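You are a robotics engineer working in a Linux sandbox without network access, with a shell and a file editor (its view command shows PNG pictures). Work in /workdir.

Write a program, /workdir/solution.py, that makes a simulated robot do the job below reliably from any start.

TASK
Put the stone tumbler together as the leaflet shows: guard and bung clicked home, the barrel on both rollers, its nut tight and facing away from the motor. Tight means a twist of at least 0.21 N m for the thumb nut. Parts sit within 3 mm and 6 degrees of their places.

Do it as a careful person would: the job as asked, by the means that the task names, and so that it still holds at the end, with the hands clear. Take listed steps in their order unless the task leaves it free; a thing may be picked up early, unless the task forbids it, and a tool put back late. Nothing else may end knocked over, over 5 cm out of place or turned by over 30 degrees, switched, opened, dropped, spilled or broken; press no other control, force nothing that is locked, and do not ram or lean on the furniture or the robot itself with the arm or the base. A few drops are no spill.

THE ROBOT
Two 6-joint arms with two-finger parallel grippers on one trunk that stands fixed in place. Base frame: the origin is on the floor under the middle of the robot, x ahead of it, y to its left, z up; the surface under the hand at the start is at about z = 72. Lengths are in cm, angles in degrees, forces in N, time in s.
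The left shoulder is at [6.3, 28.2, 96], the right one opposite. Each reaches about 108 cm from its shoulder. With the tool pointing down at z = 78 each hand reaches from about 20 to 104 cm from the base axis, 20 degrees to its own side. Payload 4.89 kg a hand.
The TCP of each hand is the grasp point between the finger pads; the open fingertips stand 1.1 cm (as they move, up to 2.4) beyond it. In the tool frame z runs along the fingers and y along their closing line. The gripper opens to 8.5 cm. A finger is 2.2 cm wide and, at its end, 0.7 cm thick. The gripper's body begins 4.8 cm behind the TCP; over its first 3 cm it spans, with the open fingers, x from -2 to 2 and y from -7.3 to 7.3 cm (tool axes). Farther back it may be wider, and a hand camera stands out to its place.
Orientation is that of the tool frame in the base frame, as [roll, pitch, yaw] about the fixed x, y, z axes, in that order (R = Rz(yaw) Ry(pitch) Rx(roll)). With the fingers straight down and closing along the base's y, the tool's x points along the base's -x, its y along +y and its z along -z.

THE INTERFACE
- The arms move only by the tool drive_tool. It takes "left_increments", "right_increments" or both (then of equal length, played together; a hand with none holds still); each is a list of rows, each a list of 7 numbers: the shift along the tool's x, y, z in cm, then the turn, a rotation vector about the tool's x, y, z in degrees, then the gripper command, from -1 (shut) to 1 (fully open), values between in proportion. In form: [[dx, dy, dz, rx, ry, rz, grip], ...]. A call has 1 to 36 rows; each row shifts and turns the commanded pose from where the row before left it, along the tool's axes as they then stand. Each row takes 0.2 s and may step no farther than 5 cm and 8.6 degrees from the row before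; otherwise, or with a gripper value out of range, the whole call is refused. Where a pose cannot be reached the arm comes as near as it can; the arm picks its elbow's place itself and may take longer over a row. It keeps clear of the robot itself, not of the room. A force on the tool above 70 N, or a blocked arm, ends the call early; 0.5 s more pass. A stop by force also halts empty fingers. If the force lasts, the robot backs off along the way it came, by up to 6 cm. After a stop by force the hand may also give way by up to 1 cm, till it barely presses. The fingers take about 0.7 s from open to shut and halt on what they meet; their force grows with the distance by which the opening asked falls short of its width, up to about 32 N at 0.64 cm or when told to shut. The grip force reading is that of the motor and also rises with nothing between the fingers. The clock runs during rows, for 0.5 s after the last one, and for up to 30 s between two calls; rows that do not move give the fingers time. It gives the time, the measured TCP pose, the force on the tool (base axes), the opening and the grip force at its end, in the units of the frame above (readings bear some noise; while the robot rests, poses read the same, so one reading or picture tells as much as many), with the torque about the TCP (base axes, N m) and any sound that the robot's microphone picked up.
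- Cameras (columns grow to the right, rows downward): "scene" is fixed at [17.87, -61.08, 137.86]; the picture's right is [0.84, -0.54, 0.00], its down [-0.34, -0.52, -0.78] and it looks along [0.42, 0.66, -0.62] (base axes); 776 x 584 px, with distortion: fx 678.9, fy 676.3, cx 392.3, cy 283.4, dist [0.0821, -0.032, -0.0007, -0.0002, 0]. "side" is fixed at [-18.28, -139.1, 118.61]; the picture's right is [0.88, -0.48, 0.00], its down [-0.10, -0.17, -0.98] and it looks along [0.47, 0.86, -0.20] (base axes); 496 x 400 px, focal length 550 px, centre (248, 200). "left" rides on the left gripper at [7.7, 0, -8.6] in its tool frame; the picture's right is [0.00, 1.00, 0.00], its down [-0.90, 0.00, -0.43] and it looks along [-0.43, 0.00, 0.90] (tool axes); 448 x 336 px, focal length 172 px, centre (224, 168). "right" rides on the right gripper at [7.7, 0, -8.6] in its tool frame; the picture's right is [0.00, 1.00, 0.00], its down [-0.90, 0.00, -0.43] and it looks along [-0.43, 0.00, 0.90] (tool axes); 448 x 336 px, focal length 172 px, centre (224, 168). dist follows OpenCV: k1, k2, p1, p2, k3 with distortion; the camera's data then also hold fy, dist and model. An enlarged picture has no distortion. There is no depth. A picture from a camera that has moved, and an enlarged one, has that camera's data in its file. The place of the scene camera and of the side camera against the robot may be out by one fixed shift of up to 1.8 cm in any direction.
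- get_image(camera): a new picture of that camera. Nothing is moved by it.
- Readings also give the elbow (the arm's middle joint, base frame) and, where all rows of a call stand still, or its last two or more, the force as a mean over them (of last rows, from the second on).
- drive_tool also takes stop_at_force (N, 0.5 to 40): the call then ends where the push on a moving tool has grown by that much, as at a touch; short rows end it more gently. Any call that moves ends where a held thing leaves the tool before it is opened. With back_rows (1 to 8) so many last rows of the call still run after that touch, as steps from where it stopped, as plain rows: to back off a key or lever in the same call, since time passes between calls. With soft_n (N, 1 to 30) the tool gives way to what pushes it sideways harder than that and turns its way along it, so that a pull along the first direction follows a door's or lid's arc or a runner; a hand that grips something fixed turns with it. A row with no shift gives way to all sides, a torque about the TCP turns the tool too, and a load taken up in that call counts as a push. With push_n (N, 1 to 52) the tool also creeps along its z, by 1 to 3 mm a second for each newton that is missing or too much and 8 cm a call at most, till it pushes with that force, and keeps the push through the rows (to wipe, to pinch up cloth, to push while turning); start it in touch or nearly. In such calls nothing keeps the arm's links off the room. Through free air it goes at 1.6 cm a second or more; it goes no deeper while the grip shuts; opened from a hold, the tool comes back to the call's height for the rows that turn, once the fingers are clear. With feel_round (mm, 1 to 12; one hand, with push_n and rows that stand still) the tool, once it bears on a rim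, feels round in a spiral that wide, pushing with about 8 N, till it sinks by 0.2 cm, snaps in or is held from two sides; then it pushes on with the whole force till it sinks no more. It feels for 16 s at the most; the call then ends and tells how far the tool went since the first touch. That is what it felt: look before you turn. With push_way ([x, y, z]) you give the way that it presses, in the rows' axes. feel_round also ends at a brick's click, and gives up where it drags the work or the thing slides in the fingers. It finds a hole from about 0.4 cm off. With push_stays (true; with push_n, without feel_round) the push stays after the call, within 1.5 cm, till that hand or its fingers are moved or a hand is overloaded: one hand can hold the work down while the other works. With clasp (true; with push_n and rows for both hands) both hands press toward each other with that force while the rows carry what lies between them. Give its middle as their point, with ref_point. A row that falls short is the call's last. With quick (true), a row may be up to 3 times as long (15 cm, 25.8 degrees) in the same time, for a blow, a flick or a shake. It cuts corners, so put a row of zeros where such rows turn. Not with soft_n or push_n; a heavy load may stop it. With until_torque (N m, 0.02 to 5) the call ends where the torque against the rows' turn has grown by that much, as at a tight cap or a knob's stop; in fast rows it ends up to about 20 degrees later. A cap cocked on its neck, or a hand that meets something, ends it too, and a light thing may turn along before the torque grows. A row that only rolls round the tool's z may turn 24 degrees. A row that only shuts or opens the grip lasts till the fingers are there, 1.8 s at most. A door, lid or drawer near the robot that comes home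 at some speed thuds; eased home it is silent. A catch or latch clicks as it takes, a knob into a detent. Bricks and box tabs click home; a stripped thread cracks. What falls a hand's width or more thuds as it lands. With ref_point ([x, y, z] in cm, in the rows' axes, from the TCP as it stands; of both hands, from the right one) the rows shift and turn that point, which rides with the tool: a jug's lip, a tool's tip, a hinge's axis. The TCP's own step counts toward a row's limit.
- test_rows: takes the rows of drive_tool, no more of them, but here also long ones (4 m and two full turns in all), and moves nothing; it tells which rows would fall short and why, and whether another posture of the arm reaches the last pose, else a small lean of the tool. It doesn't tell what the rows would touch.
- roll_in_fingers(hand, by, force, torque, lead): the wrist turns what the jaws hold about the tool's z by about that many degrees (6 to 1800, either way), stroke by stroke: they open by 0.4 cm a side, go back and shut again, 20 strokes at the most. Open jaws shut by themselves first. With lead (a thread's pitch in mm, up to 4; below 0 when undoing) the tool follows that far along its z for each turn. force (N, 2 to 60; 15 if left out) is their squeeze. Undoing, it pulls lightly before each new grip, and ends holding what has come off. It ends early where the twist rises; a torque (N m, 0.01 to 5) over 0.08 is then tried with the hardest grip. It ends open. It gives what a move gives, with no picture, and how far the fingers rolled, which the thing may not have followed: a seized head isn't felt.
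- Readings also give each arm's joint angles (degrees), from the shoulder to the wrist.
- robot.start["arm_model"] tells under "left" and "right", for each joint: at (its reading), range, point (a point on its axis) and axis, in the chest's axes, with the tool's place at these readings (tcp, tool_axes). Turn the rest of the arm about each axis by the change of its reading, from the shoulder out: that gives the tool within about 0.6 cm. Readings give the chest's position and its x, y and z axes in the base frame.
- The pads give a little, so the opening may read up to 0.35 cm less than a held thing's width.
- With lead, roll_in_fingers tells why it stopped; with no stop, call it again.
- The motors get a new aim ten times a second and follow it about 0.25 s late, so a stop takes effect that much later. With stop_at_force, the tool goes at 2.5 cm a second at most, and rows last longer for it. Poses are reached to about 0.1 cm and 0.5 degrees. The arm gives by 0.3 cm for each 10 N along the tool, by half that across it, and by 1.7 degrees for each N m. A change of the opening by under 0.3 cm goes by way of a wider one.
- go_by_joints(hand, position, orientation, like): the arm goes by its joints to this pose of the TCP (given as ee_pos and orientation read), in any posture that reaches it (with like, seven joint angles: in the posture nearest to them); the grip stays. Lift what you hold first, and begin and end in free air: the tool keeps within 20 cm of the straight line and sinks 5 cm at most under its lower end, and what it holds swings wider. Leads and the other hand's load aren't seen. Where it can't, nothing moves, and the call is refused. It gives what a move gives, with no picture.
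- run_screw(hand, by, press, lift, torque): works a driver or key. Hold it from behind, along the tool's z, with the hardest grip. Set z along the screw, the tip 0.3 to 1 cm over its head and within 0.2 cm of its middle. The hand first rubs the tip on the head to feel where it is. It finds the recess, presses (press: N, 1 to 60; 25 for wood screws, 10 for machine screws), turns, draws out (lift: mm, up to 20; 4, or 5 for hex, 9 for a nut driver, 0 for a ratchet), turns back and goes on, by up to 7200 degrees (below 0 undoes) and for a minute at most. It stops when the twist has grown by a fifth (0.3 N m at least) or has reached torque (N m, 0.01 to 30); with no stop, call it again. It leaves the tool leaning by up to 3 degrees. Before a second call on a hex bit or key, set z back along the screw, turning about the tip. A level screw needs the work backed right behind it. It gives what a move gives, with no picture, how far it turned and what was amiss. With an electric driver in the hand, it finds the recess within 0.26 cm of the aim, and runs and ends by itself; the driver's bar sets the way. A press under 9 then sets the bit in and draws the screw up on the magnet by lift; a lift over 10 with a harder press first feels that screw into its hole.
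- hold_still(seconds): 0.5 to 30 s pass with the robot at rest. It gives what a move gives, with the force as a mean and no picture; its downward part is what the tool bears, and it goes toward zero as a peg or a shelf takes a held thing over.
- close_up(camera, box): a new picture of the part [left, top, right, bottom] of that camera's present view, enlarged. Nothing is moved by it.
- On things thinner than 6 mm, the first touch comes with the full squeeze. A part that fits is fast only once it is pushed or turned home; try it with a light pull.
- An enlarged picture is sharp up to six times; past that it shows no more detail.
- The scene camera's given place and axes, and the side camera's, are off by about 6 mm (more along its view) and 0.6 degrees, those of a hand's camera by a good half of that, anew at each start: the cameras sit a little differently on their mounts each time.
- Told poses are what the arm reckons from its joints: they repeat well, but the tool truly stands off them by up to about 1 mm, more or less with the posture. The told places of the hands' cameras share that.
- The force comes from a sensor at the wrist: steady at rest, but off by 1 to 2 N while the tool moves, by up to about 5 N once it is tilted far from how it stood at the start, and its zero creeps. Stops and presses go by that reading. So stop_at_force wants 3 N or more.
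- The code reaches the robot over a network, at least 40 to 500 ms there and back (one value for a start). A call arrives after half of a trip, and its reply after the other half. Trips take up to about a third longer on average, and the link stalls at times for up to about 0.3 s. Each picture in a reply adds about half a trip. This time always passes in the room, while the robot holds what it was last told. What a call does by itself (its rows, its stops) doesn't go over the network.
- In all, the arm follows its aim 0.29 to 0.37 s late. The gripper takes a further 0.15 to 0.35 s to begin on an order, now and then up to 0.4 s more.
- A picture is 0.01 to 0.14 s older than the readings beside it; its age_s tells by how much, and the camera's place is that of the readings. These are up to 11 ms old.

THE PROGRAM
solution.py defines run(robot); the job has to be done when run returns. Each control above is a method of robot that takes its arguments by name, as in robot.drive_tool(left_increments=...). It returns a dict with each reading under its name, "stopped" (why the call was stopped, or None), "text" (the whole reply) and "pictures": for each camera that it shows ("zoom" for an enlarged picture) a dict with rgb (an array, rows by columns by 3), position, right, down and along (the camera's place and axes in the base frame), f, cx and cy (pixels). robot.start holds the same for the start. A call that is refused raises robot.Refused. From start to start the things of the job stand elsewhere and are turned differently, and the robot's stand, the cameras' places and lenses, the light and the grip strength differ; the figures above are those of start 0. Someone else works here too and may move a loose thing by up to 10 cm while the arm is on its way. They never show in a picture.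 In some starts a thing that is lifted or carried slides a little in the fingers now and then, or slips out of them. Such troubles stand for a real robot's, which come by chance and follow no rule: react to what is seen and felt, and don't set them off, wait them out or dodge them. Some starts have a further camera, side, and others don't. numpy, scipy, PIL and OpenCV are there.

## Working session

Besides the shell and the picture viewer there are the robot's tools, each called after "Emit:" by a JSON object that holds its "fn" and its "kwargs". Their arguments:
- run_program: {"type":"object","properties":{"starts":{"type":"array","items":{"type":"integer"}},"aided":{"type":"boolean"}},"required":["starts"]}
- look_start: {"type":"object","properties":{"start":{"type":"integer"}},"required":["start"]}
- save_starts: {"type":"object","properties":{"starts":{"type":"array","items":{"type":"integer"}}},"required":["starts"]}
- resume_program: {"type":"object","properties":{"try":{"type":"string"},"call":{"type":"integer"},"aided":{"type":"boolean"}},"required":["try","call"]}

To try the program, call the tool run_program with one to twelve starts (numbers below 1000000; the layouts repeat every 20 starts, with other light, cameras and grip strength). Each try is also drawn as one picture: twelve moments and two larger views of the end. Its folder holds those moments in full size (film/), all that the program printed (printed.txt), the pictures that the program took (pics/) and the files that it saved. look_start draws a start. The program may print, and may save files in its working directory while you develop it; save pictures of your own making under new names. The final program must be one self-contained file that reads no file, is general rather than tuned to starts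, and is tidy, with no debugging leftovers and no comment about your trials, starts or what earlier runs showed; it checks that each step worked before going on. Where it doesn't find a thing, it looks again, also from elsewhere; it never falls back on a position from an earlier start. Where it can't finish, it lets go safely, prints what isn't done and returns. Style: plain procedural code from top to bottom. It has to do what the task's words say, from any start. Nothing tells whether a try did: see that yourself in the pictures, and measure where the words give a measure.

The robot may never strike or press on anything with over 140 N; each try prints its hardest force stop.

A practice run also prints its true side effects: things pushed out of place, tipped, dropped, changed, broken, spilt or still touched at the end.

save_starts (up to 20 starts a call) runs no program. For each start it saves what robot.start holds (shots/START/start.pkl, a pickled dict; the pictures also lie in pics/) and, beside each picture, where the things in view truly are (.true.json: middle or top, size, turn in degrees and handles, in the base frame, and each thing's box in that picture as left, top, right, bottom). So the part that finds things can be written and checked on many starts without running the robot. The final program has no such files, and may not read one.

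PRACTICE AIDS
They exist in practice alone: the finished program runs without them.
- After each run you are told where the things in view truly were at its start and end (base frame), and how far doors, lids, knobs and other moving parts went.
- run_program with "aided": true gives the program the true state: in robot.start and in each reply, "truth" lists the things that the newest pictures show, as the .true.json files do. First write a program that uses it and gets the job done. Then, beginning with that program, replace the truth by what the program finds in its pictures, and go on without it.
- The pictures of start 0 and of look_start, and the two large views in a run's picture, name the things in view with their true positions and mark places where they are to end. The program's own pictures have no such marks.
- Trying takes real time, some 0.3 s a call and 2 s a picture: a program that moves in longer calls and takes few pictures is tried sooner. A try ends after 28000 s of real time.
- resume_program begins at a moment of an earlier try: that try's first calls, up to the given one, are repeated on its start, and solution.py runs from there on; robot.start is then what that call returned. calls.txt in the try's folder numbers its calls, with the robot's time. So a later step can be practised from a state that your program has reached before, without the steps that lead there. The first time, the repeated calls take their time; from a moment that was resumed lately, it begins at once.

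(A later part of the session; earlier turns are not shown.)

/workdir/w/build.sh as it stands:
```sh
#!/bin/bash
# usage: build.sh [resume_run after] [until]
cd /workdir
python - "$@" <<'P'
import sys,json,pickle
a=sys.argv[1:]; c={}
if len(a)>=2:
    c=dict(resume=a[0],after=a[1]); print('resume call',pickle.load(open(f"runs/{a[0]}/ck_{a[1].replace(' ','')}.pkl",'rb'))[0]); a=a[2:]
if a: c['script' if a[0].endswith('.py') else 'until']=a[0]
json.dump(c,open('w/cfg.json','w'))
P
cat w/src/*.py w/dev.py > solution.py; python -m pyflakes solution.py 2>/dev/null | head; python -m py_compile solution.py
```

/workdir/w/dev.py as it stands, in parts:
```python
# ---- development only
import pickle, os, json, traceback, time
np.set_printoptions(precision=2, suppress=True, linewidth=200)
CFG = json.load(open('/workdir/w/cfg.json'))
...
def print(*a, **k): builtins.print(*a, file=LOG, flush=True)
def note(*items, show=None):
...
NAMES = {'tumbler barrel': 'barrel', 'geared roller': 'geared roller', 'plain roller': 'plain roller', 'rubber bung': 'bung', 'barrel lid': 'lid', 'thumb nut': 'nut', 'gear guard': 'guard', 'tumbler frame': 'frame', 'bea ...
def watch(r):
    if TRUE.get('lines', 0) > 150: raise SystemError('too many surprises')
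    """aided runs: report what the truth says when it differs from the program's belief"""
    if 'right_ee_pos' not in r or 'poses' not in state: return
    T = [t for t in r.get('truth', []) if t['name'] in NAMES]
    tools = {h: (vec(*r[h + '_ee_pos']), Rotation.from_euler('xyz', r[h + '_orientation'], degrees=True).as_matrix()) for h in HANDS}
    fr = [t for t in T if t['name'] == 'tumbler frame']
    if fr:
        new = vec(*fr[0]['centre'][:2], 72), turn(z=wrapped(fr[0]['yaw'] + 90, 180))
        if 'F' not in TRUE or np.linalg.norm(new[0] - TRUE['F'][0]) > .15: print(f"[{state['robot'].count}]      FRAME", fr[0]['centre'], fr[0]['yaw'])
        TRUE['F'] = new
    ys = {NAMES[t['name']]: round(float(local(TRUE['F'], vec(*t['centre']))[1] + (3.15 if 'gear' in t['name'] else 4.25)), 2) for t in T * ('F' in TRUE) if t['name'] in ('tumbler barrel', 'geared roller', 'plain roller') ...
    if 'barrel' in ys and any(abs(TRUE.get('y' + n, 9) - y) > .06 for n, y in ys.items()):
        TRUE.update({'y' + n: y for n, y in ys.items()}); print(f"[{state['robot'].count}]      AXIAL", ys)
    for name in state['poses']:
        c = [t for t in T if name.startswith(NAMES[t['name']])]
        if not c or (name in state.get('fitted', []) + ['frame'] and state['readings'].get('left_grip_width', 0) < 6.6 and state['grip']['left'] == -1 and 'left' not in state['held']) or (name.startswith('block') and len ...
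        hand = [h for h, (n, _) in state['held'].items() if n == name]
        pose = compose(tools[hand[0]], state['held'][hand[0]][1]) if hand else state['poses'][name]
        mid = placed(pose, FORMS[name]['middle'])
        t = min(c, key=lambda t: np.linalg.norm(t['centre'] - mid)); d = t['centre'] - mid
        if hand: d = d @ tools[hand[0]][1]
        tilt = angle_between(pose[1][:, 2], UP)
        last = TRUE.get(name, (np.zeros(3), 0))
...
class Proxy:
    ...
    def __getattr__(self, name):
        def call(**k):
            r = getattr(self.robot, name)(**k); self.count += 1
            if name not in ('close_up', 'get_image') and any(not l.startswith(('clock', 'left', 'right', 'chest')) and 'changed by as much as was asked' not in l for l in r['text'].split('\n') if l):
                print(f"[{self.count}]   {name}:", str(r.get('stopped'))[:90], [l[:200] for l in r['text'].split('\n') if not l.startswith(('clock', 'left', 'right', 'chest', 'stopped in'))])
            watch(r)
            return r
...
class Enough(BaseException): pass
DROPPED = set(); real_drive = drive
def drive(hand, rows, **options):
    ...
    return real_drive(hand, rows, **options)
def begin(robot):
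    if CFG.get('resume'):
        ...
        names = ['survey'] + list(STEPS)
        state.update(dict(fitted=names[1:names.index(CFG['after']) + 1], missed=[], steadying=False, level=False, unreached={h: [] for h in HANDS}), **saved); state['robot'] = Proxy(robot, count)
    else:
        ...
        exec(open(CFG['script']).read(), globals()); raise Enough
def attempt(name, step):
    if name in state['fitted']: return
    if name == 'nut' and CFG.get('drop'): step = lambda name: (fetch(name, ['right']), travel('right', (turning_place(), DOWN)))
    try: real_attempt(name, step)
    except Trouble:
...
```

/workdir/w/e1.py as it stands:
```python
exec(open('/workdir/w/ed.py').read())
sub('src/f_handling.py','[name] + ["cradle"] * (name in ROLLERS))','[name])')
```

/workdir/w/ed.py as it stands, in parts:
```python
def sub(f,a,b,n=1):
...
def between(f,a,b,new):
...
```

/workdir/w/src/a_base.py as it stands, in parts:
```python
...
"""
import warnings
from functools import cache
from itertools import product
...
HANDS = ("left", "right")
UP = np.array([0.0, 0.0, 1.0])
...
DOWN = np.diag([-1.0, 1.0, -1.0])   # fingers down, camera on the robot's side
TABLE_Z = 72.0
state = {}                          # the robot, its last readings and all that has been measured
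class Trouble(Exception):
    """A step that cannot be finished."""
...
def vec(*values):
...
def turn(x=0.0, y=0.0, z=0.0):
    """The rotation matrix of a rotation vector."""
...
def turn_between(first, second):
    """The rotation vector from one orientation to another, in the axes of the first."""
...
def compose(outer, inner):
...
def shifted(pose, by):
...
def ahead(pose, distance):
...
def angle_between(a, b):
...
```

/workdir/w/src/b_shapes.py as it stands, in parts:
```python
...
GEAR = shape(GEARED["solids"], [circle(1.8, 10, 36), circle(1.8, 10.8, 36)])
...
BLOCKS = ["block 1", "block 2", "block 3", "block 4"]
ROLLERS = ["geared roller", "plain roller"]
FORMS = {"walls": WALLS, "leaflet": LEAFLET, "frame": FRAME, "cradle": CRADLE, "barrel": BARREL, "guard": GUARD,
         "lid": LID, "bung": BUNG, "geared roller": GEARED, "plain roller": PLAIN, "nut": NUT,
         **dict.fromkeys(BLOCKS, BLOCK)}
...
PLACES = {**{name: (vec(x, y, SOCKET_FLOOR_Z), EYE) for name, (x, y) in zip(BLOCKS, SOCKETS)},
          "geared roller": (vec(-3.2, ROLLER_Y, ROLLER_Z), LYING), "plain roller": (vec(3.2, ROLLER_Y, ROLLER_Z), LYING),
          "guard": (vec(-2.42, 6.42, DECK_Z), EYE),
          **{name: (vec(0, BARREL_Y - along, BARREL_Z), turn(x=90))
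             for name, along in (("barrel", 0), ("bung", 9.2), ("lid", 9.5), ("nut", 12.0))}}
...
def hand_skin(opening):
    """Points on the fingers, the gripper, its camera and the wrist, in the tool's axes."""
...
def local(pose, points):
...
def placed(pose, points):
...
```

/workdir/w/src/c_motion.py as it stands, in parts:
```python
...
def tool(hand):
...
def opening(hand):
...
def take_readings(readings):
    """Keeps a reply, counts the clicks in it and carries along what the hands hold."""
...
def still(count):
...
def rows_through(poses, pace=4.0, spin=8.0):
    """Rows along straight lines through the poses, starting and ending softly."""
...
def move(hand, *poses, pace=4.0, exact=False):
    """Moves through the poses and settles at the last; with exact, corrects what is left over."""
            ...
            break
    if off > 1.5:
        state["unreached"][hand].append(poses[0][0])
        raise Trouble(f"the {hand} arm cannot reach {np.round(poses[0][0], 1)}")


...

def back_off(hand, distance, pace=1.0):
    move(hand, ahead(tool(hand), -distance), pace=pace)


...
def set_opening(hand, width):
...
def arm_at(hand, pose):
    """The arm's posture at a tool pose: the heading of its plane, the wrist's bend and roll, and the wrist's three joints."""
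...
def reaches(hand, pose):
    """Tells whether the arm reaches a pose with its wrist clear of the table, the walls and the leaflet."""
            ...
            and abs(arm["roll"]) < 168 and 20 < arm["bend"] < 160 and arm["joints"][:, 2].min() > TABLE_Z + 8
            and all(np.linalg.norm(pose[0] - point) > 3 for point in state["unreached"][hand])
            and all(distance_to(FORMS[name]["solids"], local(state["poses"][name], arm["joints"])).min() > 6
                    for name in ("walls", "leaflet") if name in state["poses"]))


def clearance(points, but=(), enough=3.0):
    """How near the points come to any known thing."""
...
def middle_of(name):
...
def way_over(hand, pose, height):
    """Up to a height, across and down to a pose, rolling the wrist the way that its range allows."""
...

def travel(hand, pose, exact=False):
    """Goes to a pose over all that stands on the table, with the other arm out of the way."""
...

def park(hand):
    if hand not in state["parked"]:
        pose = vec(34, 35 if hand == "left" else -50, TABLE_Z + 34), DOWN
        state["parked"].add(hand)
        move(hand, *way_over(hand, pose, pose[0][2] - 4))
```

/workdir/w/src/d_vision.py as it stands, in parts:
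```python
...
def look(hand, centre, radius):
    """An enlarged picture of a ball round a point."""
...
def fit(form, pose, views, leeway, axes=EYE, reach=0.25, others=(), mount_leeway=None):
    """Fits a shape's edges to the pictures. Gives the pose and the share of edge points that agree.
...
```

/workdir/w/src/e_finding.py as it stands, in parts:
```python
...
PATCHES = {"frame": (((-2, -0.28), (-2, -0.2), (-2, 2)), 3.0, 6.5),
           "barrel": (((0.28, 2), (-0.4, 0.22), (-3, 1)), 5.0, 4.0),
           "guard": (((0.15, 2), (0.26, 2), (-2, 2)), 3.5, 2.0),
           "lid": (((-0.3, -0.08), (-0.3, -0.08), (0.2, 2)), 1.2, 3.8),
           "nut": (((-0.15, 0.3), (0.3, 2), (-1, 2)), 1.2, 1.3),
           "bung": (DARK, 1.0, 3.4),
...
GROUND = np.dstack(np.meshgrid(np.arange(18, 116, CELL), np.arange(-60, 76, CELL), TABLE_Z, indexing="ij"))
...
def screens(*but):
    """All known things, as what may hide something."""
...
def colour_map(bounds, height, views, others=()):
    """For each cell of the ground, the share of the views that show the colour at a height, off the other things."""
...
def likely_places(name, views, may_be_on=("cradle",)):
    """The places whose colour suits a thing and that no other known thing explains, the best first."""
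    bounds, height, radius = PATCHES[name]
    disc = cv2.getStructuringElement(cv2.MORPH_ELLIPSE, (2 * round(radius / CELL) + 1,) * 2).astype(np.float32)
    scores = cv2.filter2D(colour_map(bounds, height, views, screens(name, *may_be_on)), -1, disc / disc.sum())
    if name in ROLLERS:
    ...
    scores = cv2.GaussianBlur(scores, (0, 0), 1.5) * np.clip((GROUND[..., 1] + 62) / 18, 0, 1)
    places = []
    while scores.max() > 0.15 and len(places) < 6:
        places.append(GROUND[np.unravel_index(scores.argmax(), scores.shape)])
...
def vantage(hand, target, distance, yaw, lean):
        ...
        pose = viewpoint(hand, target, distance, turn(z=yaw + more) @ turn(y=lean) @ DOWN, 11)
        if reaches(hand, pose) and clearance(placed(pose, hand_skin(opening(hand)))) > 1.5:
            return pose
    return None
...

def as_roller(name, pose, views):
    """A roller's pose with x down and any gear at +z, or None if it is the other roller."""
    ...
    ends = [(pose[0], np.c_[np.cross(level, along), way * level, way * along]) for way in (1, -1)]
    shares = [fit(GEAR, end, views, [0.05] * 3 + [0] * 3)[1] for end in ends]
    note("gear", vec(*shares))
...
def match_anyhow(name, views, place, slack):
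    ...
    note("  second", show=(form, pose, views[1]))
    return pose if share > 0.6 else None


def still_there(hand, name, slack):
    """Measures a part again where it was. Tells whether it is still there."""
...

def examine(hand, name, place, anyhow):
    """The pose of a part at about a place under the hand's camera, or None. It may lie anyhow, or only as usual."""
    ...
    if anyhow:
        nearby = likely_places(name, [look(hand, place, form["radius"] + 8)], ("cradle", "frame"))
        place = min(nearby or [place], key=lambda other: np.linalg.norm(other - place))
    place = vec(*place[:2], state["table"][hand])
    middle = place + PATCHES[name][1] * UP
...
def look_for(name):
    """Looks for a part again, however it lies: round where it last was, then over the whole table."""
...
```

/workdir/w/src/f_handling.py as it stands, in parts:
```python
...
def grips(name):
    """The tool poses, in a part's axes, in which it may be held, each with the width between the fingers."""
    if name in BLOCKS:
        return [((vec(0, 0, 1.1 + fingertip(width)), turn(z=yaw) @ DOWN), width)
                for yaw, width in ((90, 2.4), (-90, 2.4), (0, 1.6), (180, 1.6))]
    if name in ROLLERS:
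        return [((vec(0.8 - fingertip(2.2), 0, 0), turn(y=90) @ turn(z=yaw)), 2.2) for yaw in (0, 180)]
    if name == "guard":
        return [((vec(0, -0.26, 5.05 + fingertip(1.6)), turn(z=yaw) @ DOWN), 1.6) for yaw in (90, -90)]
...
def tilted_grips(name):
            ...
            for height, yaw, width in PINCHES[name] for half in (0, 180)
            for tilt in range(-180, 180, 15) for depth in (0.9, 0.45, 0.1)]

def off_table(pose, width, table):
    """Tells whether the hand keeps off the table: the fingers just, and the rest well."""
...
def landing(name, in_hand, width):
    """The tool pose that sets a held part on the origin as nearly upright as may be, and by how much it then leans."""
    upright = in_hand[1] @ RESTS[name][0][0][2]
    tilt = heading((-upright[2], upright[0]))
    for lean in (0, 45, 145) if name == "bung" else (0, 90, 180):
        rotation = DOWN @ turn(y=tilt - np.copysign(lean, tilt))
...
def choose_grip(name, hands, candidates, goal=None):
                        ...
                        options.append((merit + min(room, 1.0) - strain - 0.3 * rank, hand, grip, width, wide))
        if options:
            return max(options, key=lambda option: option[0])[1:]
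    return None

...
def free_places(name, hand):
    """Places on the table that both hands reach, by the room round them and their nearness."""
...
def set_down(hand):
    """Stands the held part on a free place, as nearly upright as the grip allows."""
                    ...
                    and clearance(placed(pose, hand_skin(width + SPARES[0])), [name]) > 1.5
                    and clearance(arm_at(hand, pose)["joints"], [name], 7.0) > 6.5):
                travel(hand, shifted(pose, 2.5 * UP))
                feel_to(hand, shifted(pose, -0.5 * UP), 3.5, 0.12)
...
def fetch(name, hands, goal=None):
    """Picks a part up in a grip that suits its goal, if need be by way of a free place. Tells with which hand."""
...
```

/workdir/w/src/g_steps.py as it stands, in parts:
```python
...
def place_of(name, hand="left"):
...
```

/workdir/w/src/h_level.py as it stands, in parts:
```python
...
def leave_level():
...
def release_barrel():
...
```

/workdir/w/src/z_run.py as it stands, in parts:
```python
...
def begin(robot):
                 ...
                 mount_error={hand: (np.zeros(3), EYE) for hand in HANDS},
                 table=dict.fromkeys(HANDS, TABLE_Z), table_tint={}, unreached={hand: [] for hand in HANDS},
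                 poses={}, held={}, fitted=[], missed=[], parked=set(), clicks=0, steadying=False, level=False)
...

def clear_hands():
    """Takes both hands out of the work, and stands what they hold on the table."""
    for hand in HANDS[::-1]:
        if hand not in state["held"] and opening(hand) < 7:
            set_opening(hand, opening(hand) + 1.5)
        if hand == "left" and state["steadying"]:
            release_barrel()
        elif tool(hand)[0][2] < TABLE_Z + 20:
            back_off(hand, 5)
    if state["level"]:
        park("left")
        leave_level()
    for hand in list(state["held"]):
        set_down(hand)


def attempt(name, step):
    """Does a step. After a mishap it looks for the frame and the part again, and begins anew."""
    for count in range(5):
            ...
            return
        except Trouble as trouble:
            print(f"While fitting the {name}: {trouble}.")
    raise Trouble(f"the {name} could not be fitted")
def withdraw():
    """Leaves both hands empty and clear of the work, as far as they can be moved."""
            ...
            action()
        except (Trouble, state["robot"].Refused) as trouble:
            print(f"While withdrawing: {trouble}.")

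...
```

View /workdir/w/m1.png

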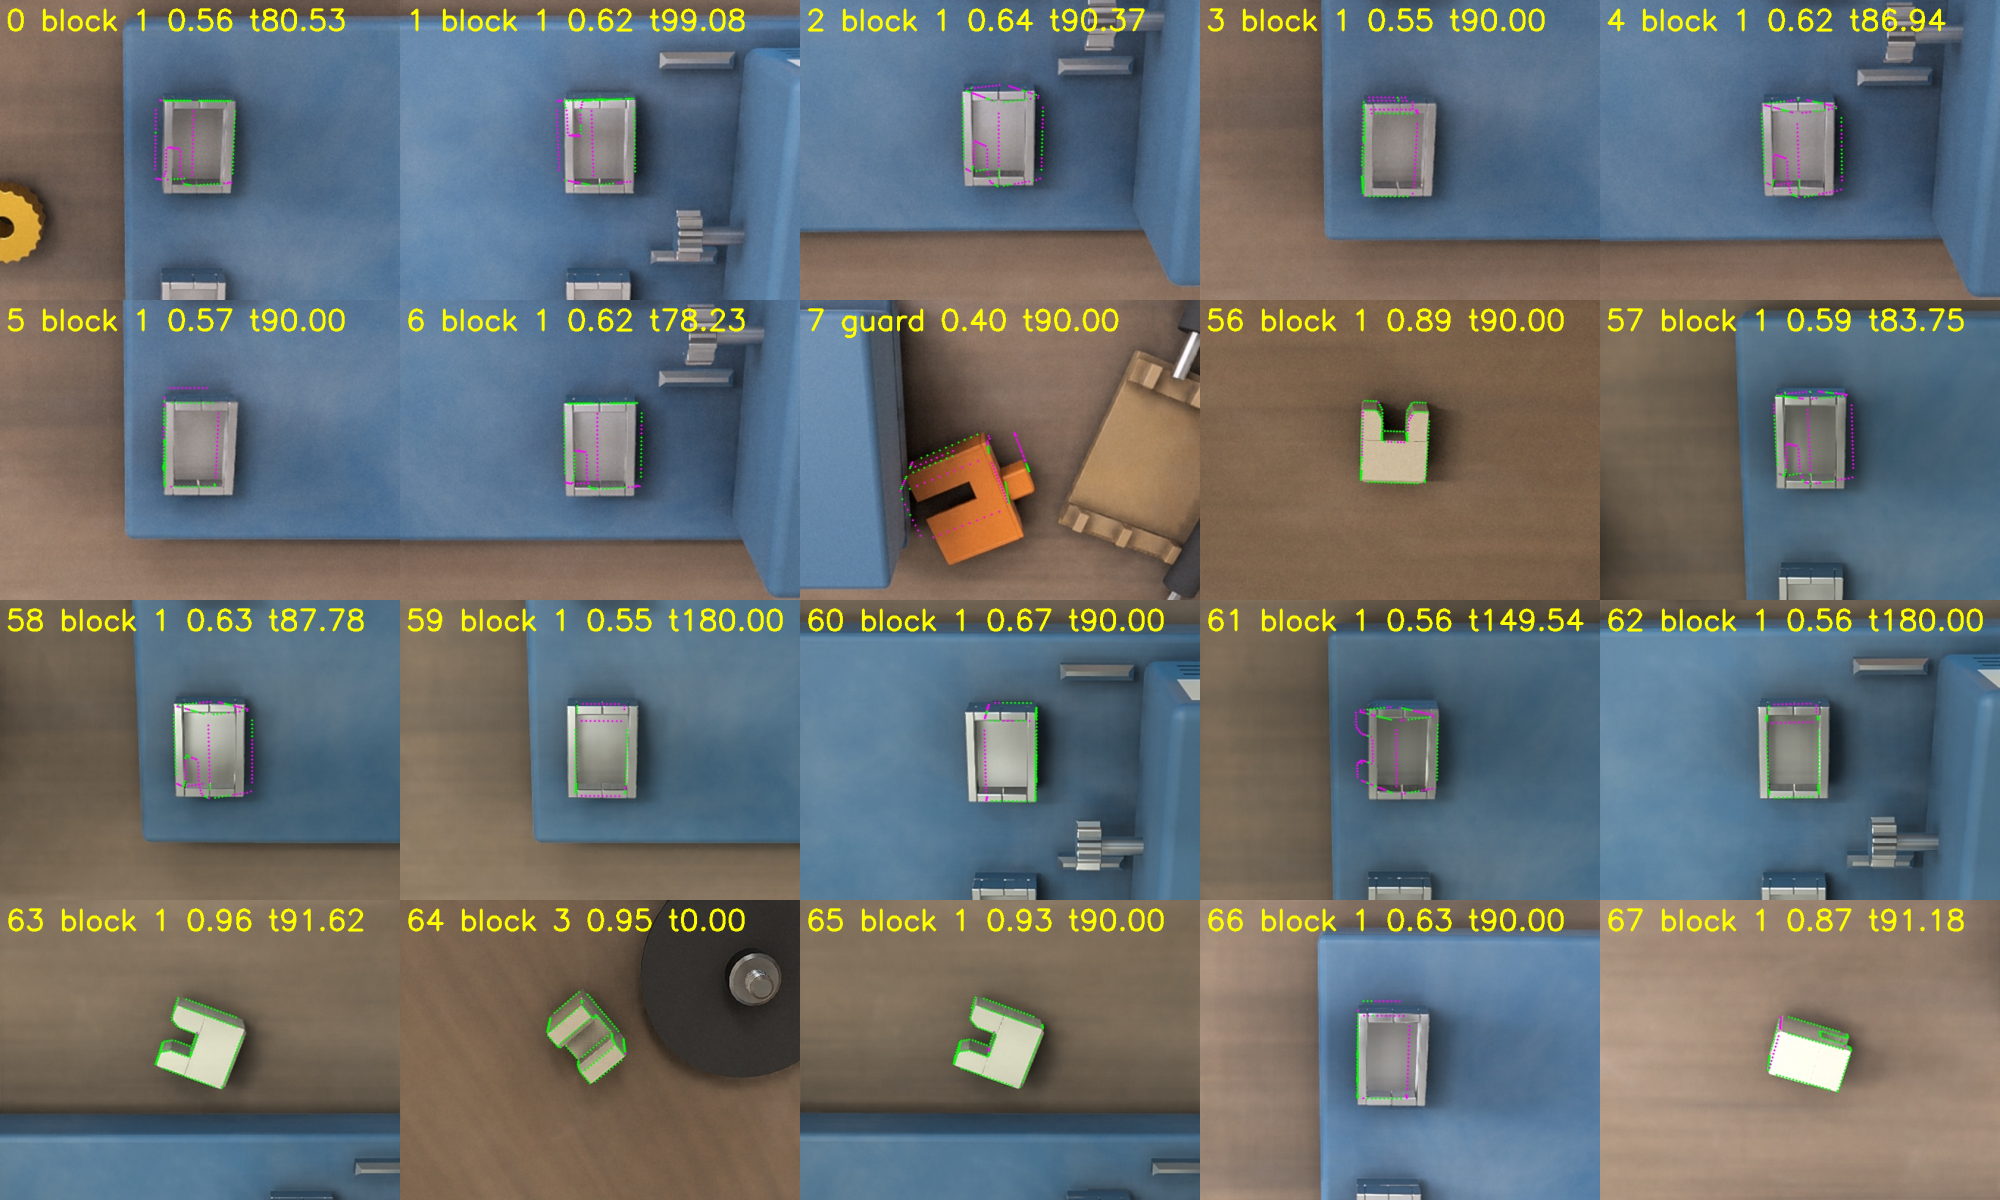

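```bash
cd /workdir; cat > /tmp/r2.py <<'P'
for hand in HANDS:
    park(hand)
rng = np.random.default_rng(1)
R = state['robot'].robot
n = 0; t0 = time.time()
while n < 70:
    hand = HANDS[n % 2]
    tilt, az, yaw = rng.choice([0, 30, 45, 60]), rng.uniform(-180, 180), rng.choice([0, 180])
    pose = vec(rng.uniform(22, 75), rng.uniform(-45, 45), 74.5), turn(z=az) @ turn(y=tilt) @ turn(z=yaw) @ DOWN
    if not (reaches(hand, pose) and reaches(hand, ahead(pose, -12))): continue
    n += 1
    poses = [tool(hand), *way_over(hand, ahead(pose, -12), TABLE_Z + 25), ahead(pose, -12), pose]
    rows = [[*map(float, a[1].T @ (b[0] - a[0])), *map(float, turn_between(a[1], b[1])), 1.0] for a, b in zip(poses, poses[1:])]
    r = R.test_rows(**{hand + '_increments': rows})
    arm = arm_at(hand, pose)
    if n == 1: print({k: v for k, v in r.items() if k != 'pictures'})
    if 'every row' not in r['text']:
        print(hand, pose[0][:2].round(), tilt, 'az %.0f bend %.0f roll %.0f' % (az, arm['bend'], arm['roll']), arm['joints'][0].round(), len(rows), r['text'][:330].replace('\n', ' | '))
print(time.time() - t0)
P
w/build.sh 026_start50 survey /tmp/r2.py
```

```text
resume call 80
```

Emit:
{"fn": "resume_program", "kwargs": {"try": "026_start50", "call": 80}}

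```text
start 50: the program ran to its end; ended at 207 s after 71 calls; force stops 0; side effects: none; picture: runs/029_start50/film.png
truly, at the start (base frame, cm): bearing block middle [66.6, -2.2, 73.4], turned -173.0 degrees; bearing block middle [30.2, -15.4, 73.4], turned -74.0 degrees; bearing block middle [68.3, 6.5, 73.4], turned 132.0 degrees; bearing block middle [49.8, -31.0, 73.4], turned 7.0 degrees; geared roller middle [52.4, 26.4, 74.5], turned -93.0 degrees; plain roller middle [53.1, 19.9, 74.5], turned -93.0 degrees; tumbler barrel middle [70.0, -44.0, 77.0], turned 90.0 degrees; barrel lid middle [39.0, -36.2, 73.2], turned 79.0 degrees; gear guard middle [40.8, 6.6, 75.3], turned -141.0 degrees; rubber bung middle [39.1, -6.3, 73.7], turned 165.0 degrees; thumb nut middle [56.8, -30.5, 72.8], turned 143.0 degrees; tumbler frame middle [56.5, 1.3, 76.7], turned -90.0 degrees; roller cradle middle [53.3, 23.2, 73.2], turned -93.0 degrees; leaflet middle [82.3, -9.0, 85.3], turned -88.0 degrees; marble sample middle [54.0, -65.0, 72.8], turned -87.0 degrees; marble sample middle [46.5, -65.0, 72.8], turned -95.0 degrees
truly, at the end (base frame, cm): bearing block middle [66.6, -2.2, 73.4], turned -173.0 degrees; bearing block middle [30.2, -15.4, 73.4], turned -74.0 degrees; bearing block middle [68.3, 6.5, 73.4], turned 132.0 degrees; bearing block middle [49.8, -31.0, 73.4], turned 7.0 degrees; geared roller middle [52.4, 26.4, 74.5], turned -93.0 degrees; plain roller middle [53.1, 19.9, 74.5], turned -93.0 degrees; tumbler barrel middle [70.0, -44.0, 77.0], turned 90.0 degrees; barrel lid middle [39.0, -36.2, 73.2], turned 79.0 degrees; gear guard middle [40.8, 6.6, 75.3], turned -141.0 degrees; rubber bung middle [39.1, -6.3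, 73.7], turned 165.0 degrees; thumb nut middle [56.8, -30.5, 72.8], turned 143.0 degrees; marble sample middle [39.0, -65.0, 72.8], turned -86.0 degrees; marble sample middle [46.5, -65.0, 72.8], turned -95.0 degrees; roller cradle middle [53.3, 23.2, 73.2], turned -93.0 degrees; sample mailer left inner wall middle [29.5, -73.3, 72.1], turned to 0.0 degrees (shut 90.0, open 0.0); marble sample middle [54.0, -65.0, 72.8], turned -87.0 degrees
truly, parts that move: sample mailer left inner wall turns from 90 (shut) to 0 (open) degrees: 0 at the start, 0 to 0 on the way, 0 at the end
NOT DONE 81 calls 16 s
```

```bash
cd /workdir; cut -c1-420 runs/029_start50/log.txt
```

```text
{'stopped': None, 'text': 'every row is in reach', 'every row is in reach': ''}
left [ 49. -35.] 45 az 169 bend 58 roll -140 [ 33. -31.  92.] 5 left hand would fall short: row 4, 5 (row 4: the arm would meet the other arm; short by 11.1 cm and 0.0 degrees; another posture of the arm reaches the last pose)
right [30. -2.] 60 az 167 bend 149 roll -73 [10.  3. 87.] 5 right hand would fall short: row 4, 5 (row 4: the arm would meet the robot's body; short by 3.0 cm and 0.0 degrees; no clear posture reaches the last pose from here; it does with the tool turned by [-3.0, 12.0, -9.0] degrees about the base axes)
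right [23. -5.] 30 az 94 bend 108 roll 34 [23.  7. 95.] 4 right hand would fall short: row 4 (row 4: the arm would meet the robot's body; short by 3.8 cm and 0.0 degrees; no clear posture reaches the last pose from here; it does with the tool turned by [-11.0, 8.0, -5.0] degrees about the base axes)
left [30.  1.] 45 az 163 bend 64 roll -150 [14.  6. 92.] 5 left hand would fall short: row 5 (row 5: the arm would meet the robot's body; short by 0.6 cm and 0.0 degrees; no clear posture reaches the last pose from here; it does with the tool turned by [10.0, -3.0, 11.0] degrees about the base axes)
left [ 27. -26.] 45 az -166 bend 45 roll 90 [ 10. -30.  92.] 4 left hand would fall short: row 2, 3, 4 (row 2: the arm would meet the other arm; short by 22.4 cm and 16.0 degrees; no clear posture reaches the last pose from here)
left [ 28. -10.] 60 az -109 bend 55 roll 156 [ 21. -29.  87.] 5 left hand would fall short: row 3, 4, 5 (row 3: the arm would meet the other arm; short by 9.0 cm and 22.0 degrees; no clear posture reaches the last pose from here; it does with the tool turned by [-17.0, 17.0, 18.0] degrees about the base axes)
14.618740558624268
```

```bash
cd /workdir/w; cat > /tmp/e.py <<'P'
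exec(open('/workdir/w/ed.py').read())
sub('src/a_base.py','import warnings\n','import re\nimport warnings\n')
# --- motion
sub('src/c_motion.py','''    if off > 1.5:
        state["unreached"][hand].append(poses[0][0])
        raise Trouble''','''    if off > 1.5:
        raise Trouble''')
sub('src/c_motion.py','''            and all(np.linalg.norm(pose[0] - point) > 3 for point in state["unreached"][hand])
''','')
sub('src/z_run.py',''' unreached={hand: [] for hand in HANDS},''','')
sub('src/c_motion.py','''def travel(hand, pose, exact=False):''','''def can_go(hand, *poses):
    """Asks the robot whether the arm can travel to a pose and on through more, with the other arm out of the way."""
    park(HANDS[hand == "left"])
    way = [tool(hand), *way_over(hand, poses[0], TABLE_Z + 20), *poses]
    rows = [[*map(float, local(start, end[0])), *map(float, turn_between(start[1], end[1])), state["grip"][hand]]
            for start, end in zip(way, way[1:])]
    short = state["robot"].test_rows(**{hand + "_increments": rows})["text"].split("(")[0]
    return all(int(row) <= len(rows) - len(poses) for row in re.findall(r"\\d+", short))


def travel(hand, pose, exact=False):''')
between('src/c_motion.py','def park',None,'''def park(hand):
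    """Takes an arm out of the way; by its joints if it does not get there, or does so with its wrist turned over."""
    if hand in state["parked"]:
        return
    pose, joints = (vec(34, 35 if hand == "left" else -50, TABLE_Z + 34), DOWN), hand + "_joint angles"
    stopped = drive(hand, rows_through([tool(hand), *way_over(hand, pose, pose[0][2] - 4)]) + still(2))
    if stopped:
        raise Trouble(f"the {hand} arm was stopped: {stopped}")
    if np.linalg.norm(tool(hand)[0] - pose[0]) > 3 or state["readings"][joints][5] < 0:
        note("by joints", hand, tool(hand)[0], state["readings"][joints])
        take_readings(state["robot"].go_by_joints(hand=hand, position=pose[0].tolist(), orientation=[180, 0, 180],
                                                  like=state["robot"].start[joints]))
    state["parked"].add(hand)
''')
sub('src/c_motion.py','''def back_off(hand, distance, pace=1.0):
    move(hand, ahead(tool(hand), -distance), pace=pace)
''','''def back_off(hand, distance):
    """Draws the hand back along its fingers, as far as the arm lets it."""
    drive(hand, rows_through([tool(hand), ahead(tool(hand), -distance)], 1.0) + still(2))
''')
# --- finding
sub('src/e_finding.py','''clearance(placed(pose, hand_skin(opening(hand)))) > 1.5:
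            return pose''','''clearance(placed(pose, hand_skin(opening(hand)))) > 1.5 and can_go(hand, pose):
            return pose''')
sub('src/e_finding.py','''    places = []
    while scores.max() > 0.15''','''    if name in BLOCKS:
        for socket in BLOCKS:
            near = np.linalg.norm(GROUND - placed(state["poses"]["frame"], PLACES[socket][0] * (1, 1, 0)), axis=2) < 2.5
            scores[near] = np.minimum(scores[near], 0.2)
    places = []
    while scores.max() > 0.15''')
sub('src/e_finding.py','''    """The places whose colour suits a thing and that no other known thing explains, the best first."""''',
'''    """The places whose colour suits a thing and that no other known thing explains, the best first.

    The sockets have the colour of blocks, so they come last.
    """''')
sub('src/e_finding.py','len(places) < 6:','len(places) < 8:')
sub('src/e_finding.py','''        nearby = likely_places(name, [look(hand, place, form["radius"] + 8)], ("cradle", "frame"))
        place = min(nearby or [place], key=lambda other: np.linalg.norm(other - place))
''','''        place = middle_of_patch(name, look(hand, place, form["radius"] + 8), place)
''')
sub('src/e_finding.py','''def examine(hand''','''def middle_of_patch(name, view, place):
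    """The middle of the patch of a part's colour that lies nearest to a place."""
    cells = GROUND[colour_map(*PATCHES[name][:2], [view], screens(name, "cradle", "frame")) > 0.5]
    for radius in (1.5, 1, 1, 1):
        near = cells[np.linalg.norm(cells - place, axis=1) < radius * FORMS[name]["radius"]]
        place = near.mean(0) if len(near) else place
    return place


def examine(hand''')
sub('src/e_finding.py','''    return pose if share > 0.6 else None


def still_there''','''    if name not in BLOCKS + ["guard"] and abs(pose[1][2, 2]) < 0.97:
        pose = pose[0], levelled(pose[1][:, 2])
    return pose if share > (0.72 if name in BLOCKS else 0.62) else None


def still_there''')
between('src/e_finding.py','def as_roller','    shares = [fit(GEAR','''def levelled(axis):
    """The orientation of a round part that lies along an axis, with its y level and its x downward."""
    level = np.cross(UP, axis) / np.linalg.norm(np.cross(UP, axis))
    return np.c_[np.cross(level, axis), level, axis]


def as_roller(name, pose, views):
    """A roller's pose with any gear at +z, or None if it is the other roller."""
    ends = [(pose[0], levelled(way * pose[1][:, 2])) for way in (1, -1)]
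''')
# --- handling
sub('src/f_handling.py','for depth in (0.9, 0.45, 0.1)]','for depth in (0.9, 0.45, 0.1, -0.3)]')
sub('src/f_handling.py','''    """The tool pose that sets a held part on the origin as nearly upright as may be, and by how much it then leans."""''',
'''    """The tool pose that sets a held part on the origin as nearly upright as may be, and by how much it then leans.

    From a lean of 20 degrees each part falls onto its foot.
    """''')
sub('src/f_handling.py','for lean in (0, 45, 145) if name == "bung" else (0, 90, 180):','for lean in (0, 10, 20, 45, 145) if name == "bung" else (0, 10, 20, 90, 110, 180):')
sub('src/f_handling.py','''        if options:
            return max(options, key=lambda option: option[0])[1:]
''','''        for _, hand, grip, width, wide in sorted(options, key=lambda option: -option[0])[:20]:
            pose = compose(ends[0], grip)
            if can_go(hand, ahead(pose, -12), pose):
                return hand, grip, width, wide
''')
sub('src/f_handling.py','''[name], 7.0) > 6.5):''','''[name], 7.0) > 6.5
                    and can_go(hand, shifted(pose, 2.5 * UP), pose, ahead(pose, -6))):''')
# --- run
between('src/z_run.py','def clear_hands','def attempt','''def clear_hands():
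    """Takes both hands out of the work, and stands what they hold on the table."""
    for hand in HANDS[::-1]:
        if hand not in state["held"] and opening(hand) < 7:
            set_opening(hand, opening(hand) + 1.5)
        if hand == "left" and state["steadying"]:
            release_barrel()
        elif tool(hand)[0][2] < TABLE_Z + 20:
            back_off(hand, 5)
    park("left")
    if state["level"]:
        leave_level()
    park("right")
    for hand in list(state["held"]):
        set_down(hand)


''')
sub('src/z_run.py','''        except Trouble as trouble:
            print(f"While fitting''','''        except (Trouble, state["robot"].Refused) as trouble:
            print(f"While fitting''')
# --- dev
sub('dev.py',", unreached={h: [] for h in HANDS}","")
between('dev.py','DROPPED = set()','def begin(robot)','''DROPPED = set(); real_drive = drive; STEP = [None]
def drive(hand, rows, **options):
    """dev: lets each listed part fall once, early in its carry"""
    name = state['held'].get(hand, (None,))[0]
    if name in CFG.get('drop', []) and name == STEP[0] and name not in DROPPED and len(rows) > 14 and not options and sys._getframe(3).f_code.co_name != 'set_down':
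        DROPPED.add(name); rng = np.random.default_rng(abs(int(state['poses']['frame'][0][0] * 100)) + len(DROPPED))
        n = min(len(rows) - 5, int(rng.integers(8, 15))); g = state['grip'][hand]
        inc = [[*map(float, r), g] for r in rows[:n + 4]]
        for r in inc[n:]: r[6] = float(np.clip((opening(hand) + 1.2) / 4.25 - 1, -1, 1))
        state['grip'][hand] = inc[-1][6]
        try: take_readings(state['robot'].drive_tool(**{hand + '_increments': inc}))
        except Trouble: pass
        state['held'].pop(hand, None); real_drive(hand, still(5))
        print('DROP', name, 'at', tool(hand)[0]); raise Trouble('dropped')
    return real_drive(hand, rows, **options)
''')
sub('dev.py',"import pickle, os,","import sys, pickle, os,")
sub('dev.py',"    if name in state['fitted']: return\n","    if name in state['fitted']: return\n    STEP[0] = name\n")
sub('dev.py',"if name not in ('close_up', 'get_image') and","if name not in ('close_up', 'get_image', 'test_rows') and")
sub('dev.py',"            watch(r)\n","            if name == 'test_rows' and 'every row' not in r['text']: print('   test_rows:', r['text'][:110])\n            watch(r)\n")
sub('dev.py',"r = getattr(self.robot, name)(**k); self.count += 1","r = getattr(self.robot, name)(**k); self.count += name != 'test_rows'")
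P
python /tmp/e.py; grep -n "back_off(" src/*.py; tail -3 ../runs/029_start50/calls.txt
cat > right.py <<'P'
# dev: topple each part on purpose, then have the program find and right it
rng = np.random.default_rng(abs(int(state['poses']['frame'][0][0] * 100)))
def truth_of(name, near):
    T = [t for t in state['robot'].get_image(camera='scene')['truth'] if t['name'] in NAMES and name.startswith(NAMES[t['name']])]
    return [(t['centre'], t['tilt']) for t in sorted(T, key=lambda t: np.linalg.norm(t['centre'] - near))[:1]]
for name in CFG['parts']:
    t0, c0 = time.time(), state['robot'].count
    try:
        hand = fetch(name, HANDS)
        place = next(free_places(name, hand))
        tilt = rng.uniform(50, 65) if name not in ROLLERS else rng.uniform(0, 20)
        for yaw in rng.permutation(np.arange(-180, 180, 30)):
            about = dict(y=tilt) if name in ROLLERS + ['lid', 'bung', 'nut', 'barrel'] or rng.random() < .6 else dict(x=tilt)
            pose = place + (8 + FORMS[name]['radius'] * (name not in ROLLERS)) * UP, turn(z=yaw) @ DOWN @ turn(**about)
            if reaches(hand, pose) and off_table(pose, 4.0, 73) and clearance(placed(pose, hand_skin(4.0)), [name]) > 2 and can_go(hand, pose): break
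        travel(hand, pose)
        state['held'].pop(hand); set_opening(hand, opening(hand) + 1.5); drive(hand, still(8))
        print('TOPPLED', name, about, truth_of(name, place))
        for count in range(3):
            try:
                clear_hands(); look_for(name)
                hand = fetch(name, HANDS if name in BLOCKS + ROLLERS + ['guard'] else ['right'], place_of(name) if name in BLOCKS + ROLLERS + ['guard'] else None)
                print('RESULT', name, 'held again', truth_of(name, middle_of(name)), 'tool tilt', round(angle_between(tool(hand)[1][:, 2], -UP)), state['robot'].count - c0, round(time.time() - t0))
                set_down(hand); look_for(name)
                break
            except Trouble as e:
                print('RESULT', name, 'trouble', e)
    except Trouble as e:
        print('RESULT', name, 'setup trouble', e)
    withdraw()
P
./build.sh /workdir/w/right.py; python - <<'P'
import json
json.dump(dict(script='/workdir/w/right.py',parts=['block 1','block 2','guard','nut','barrel','geared roller','bung']),open('/workdir/w/cfg.json','w'))
P
```

```text
src/c_motion.py:82:def back_off(hand, distance):
src/c_motion.py:90:    back_off(hand, distance)
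src/g_steps.py:58:    back_off(hand, 6)
src/h_level.py:124:            back_off("right", 9)
src/h_level.py:222:        back_off("right", 4)
src/h_level.py:284:    back_off("right", 5)
src/z_run.py:25:            back_off(hand, 5)
149 206.6 s test_rows
150 206.8 s test_rows
151 207.0 s test_rows
```

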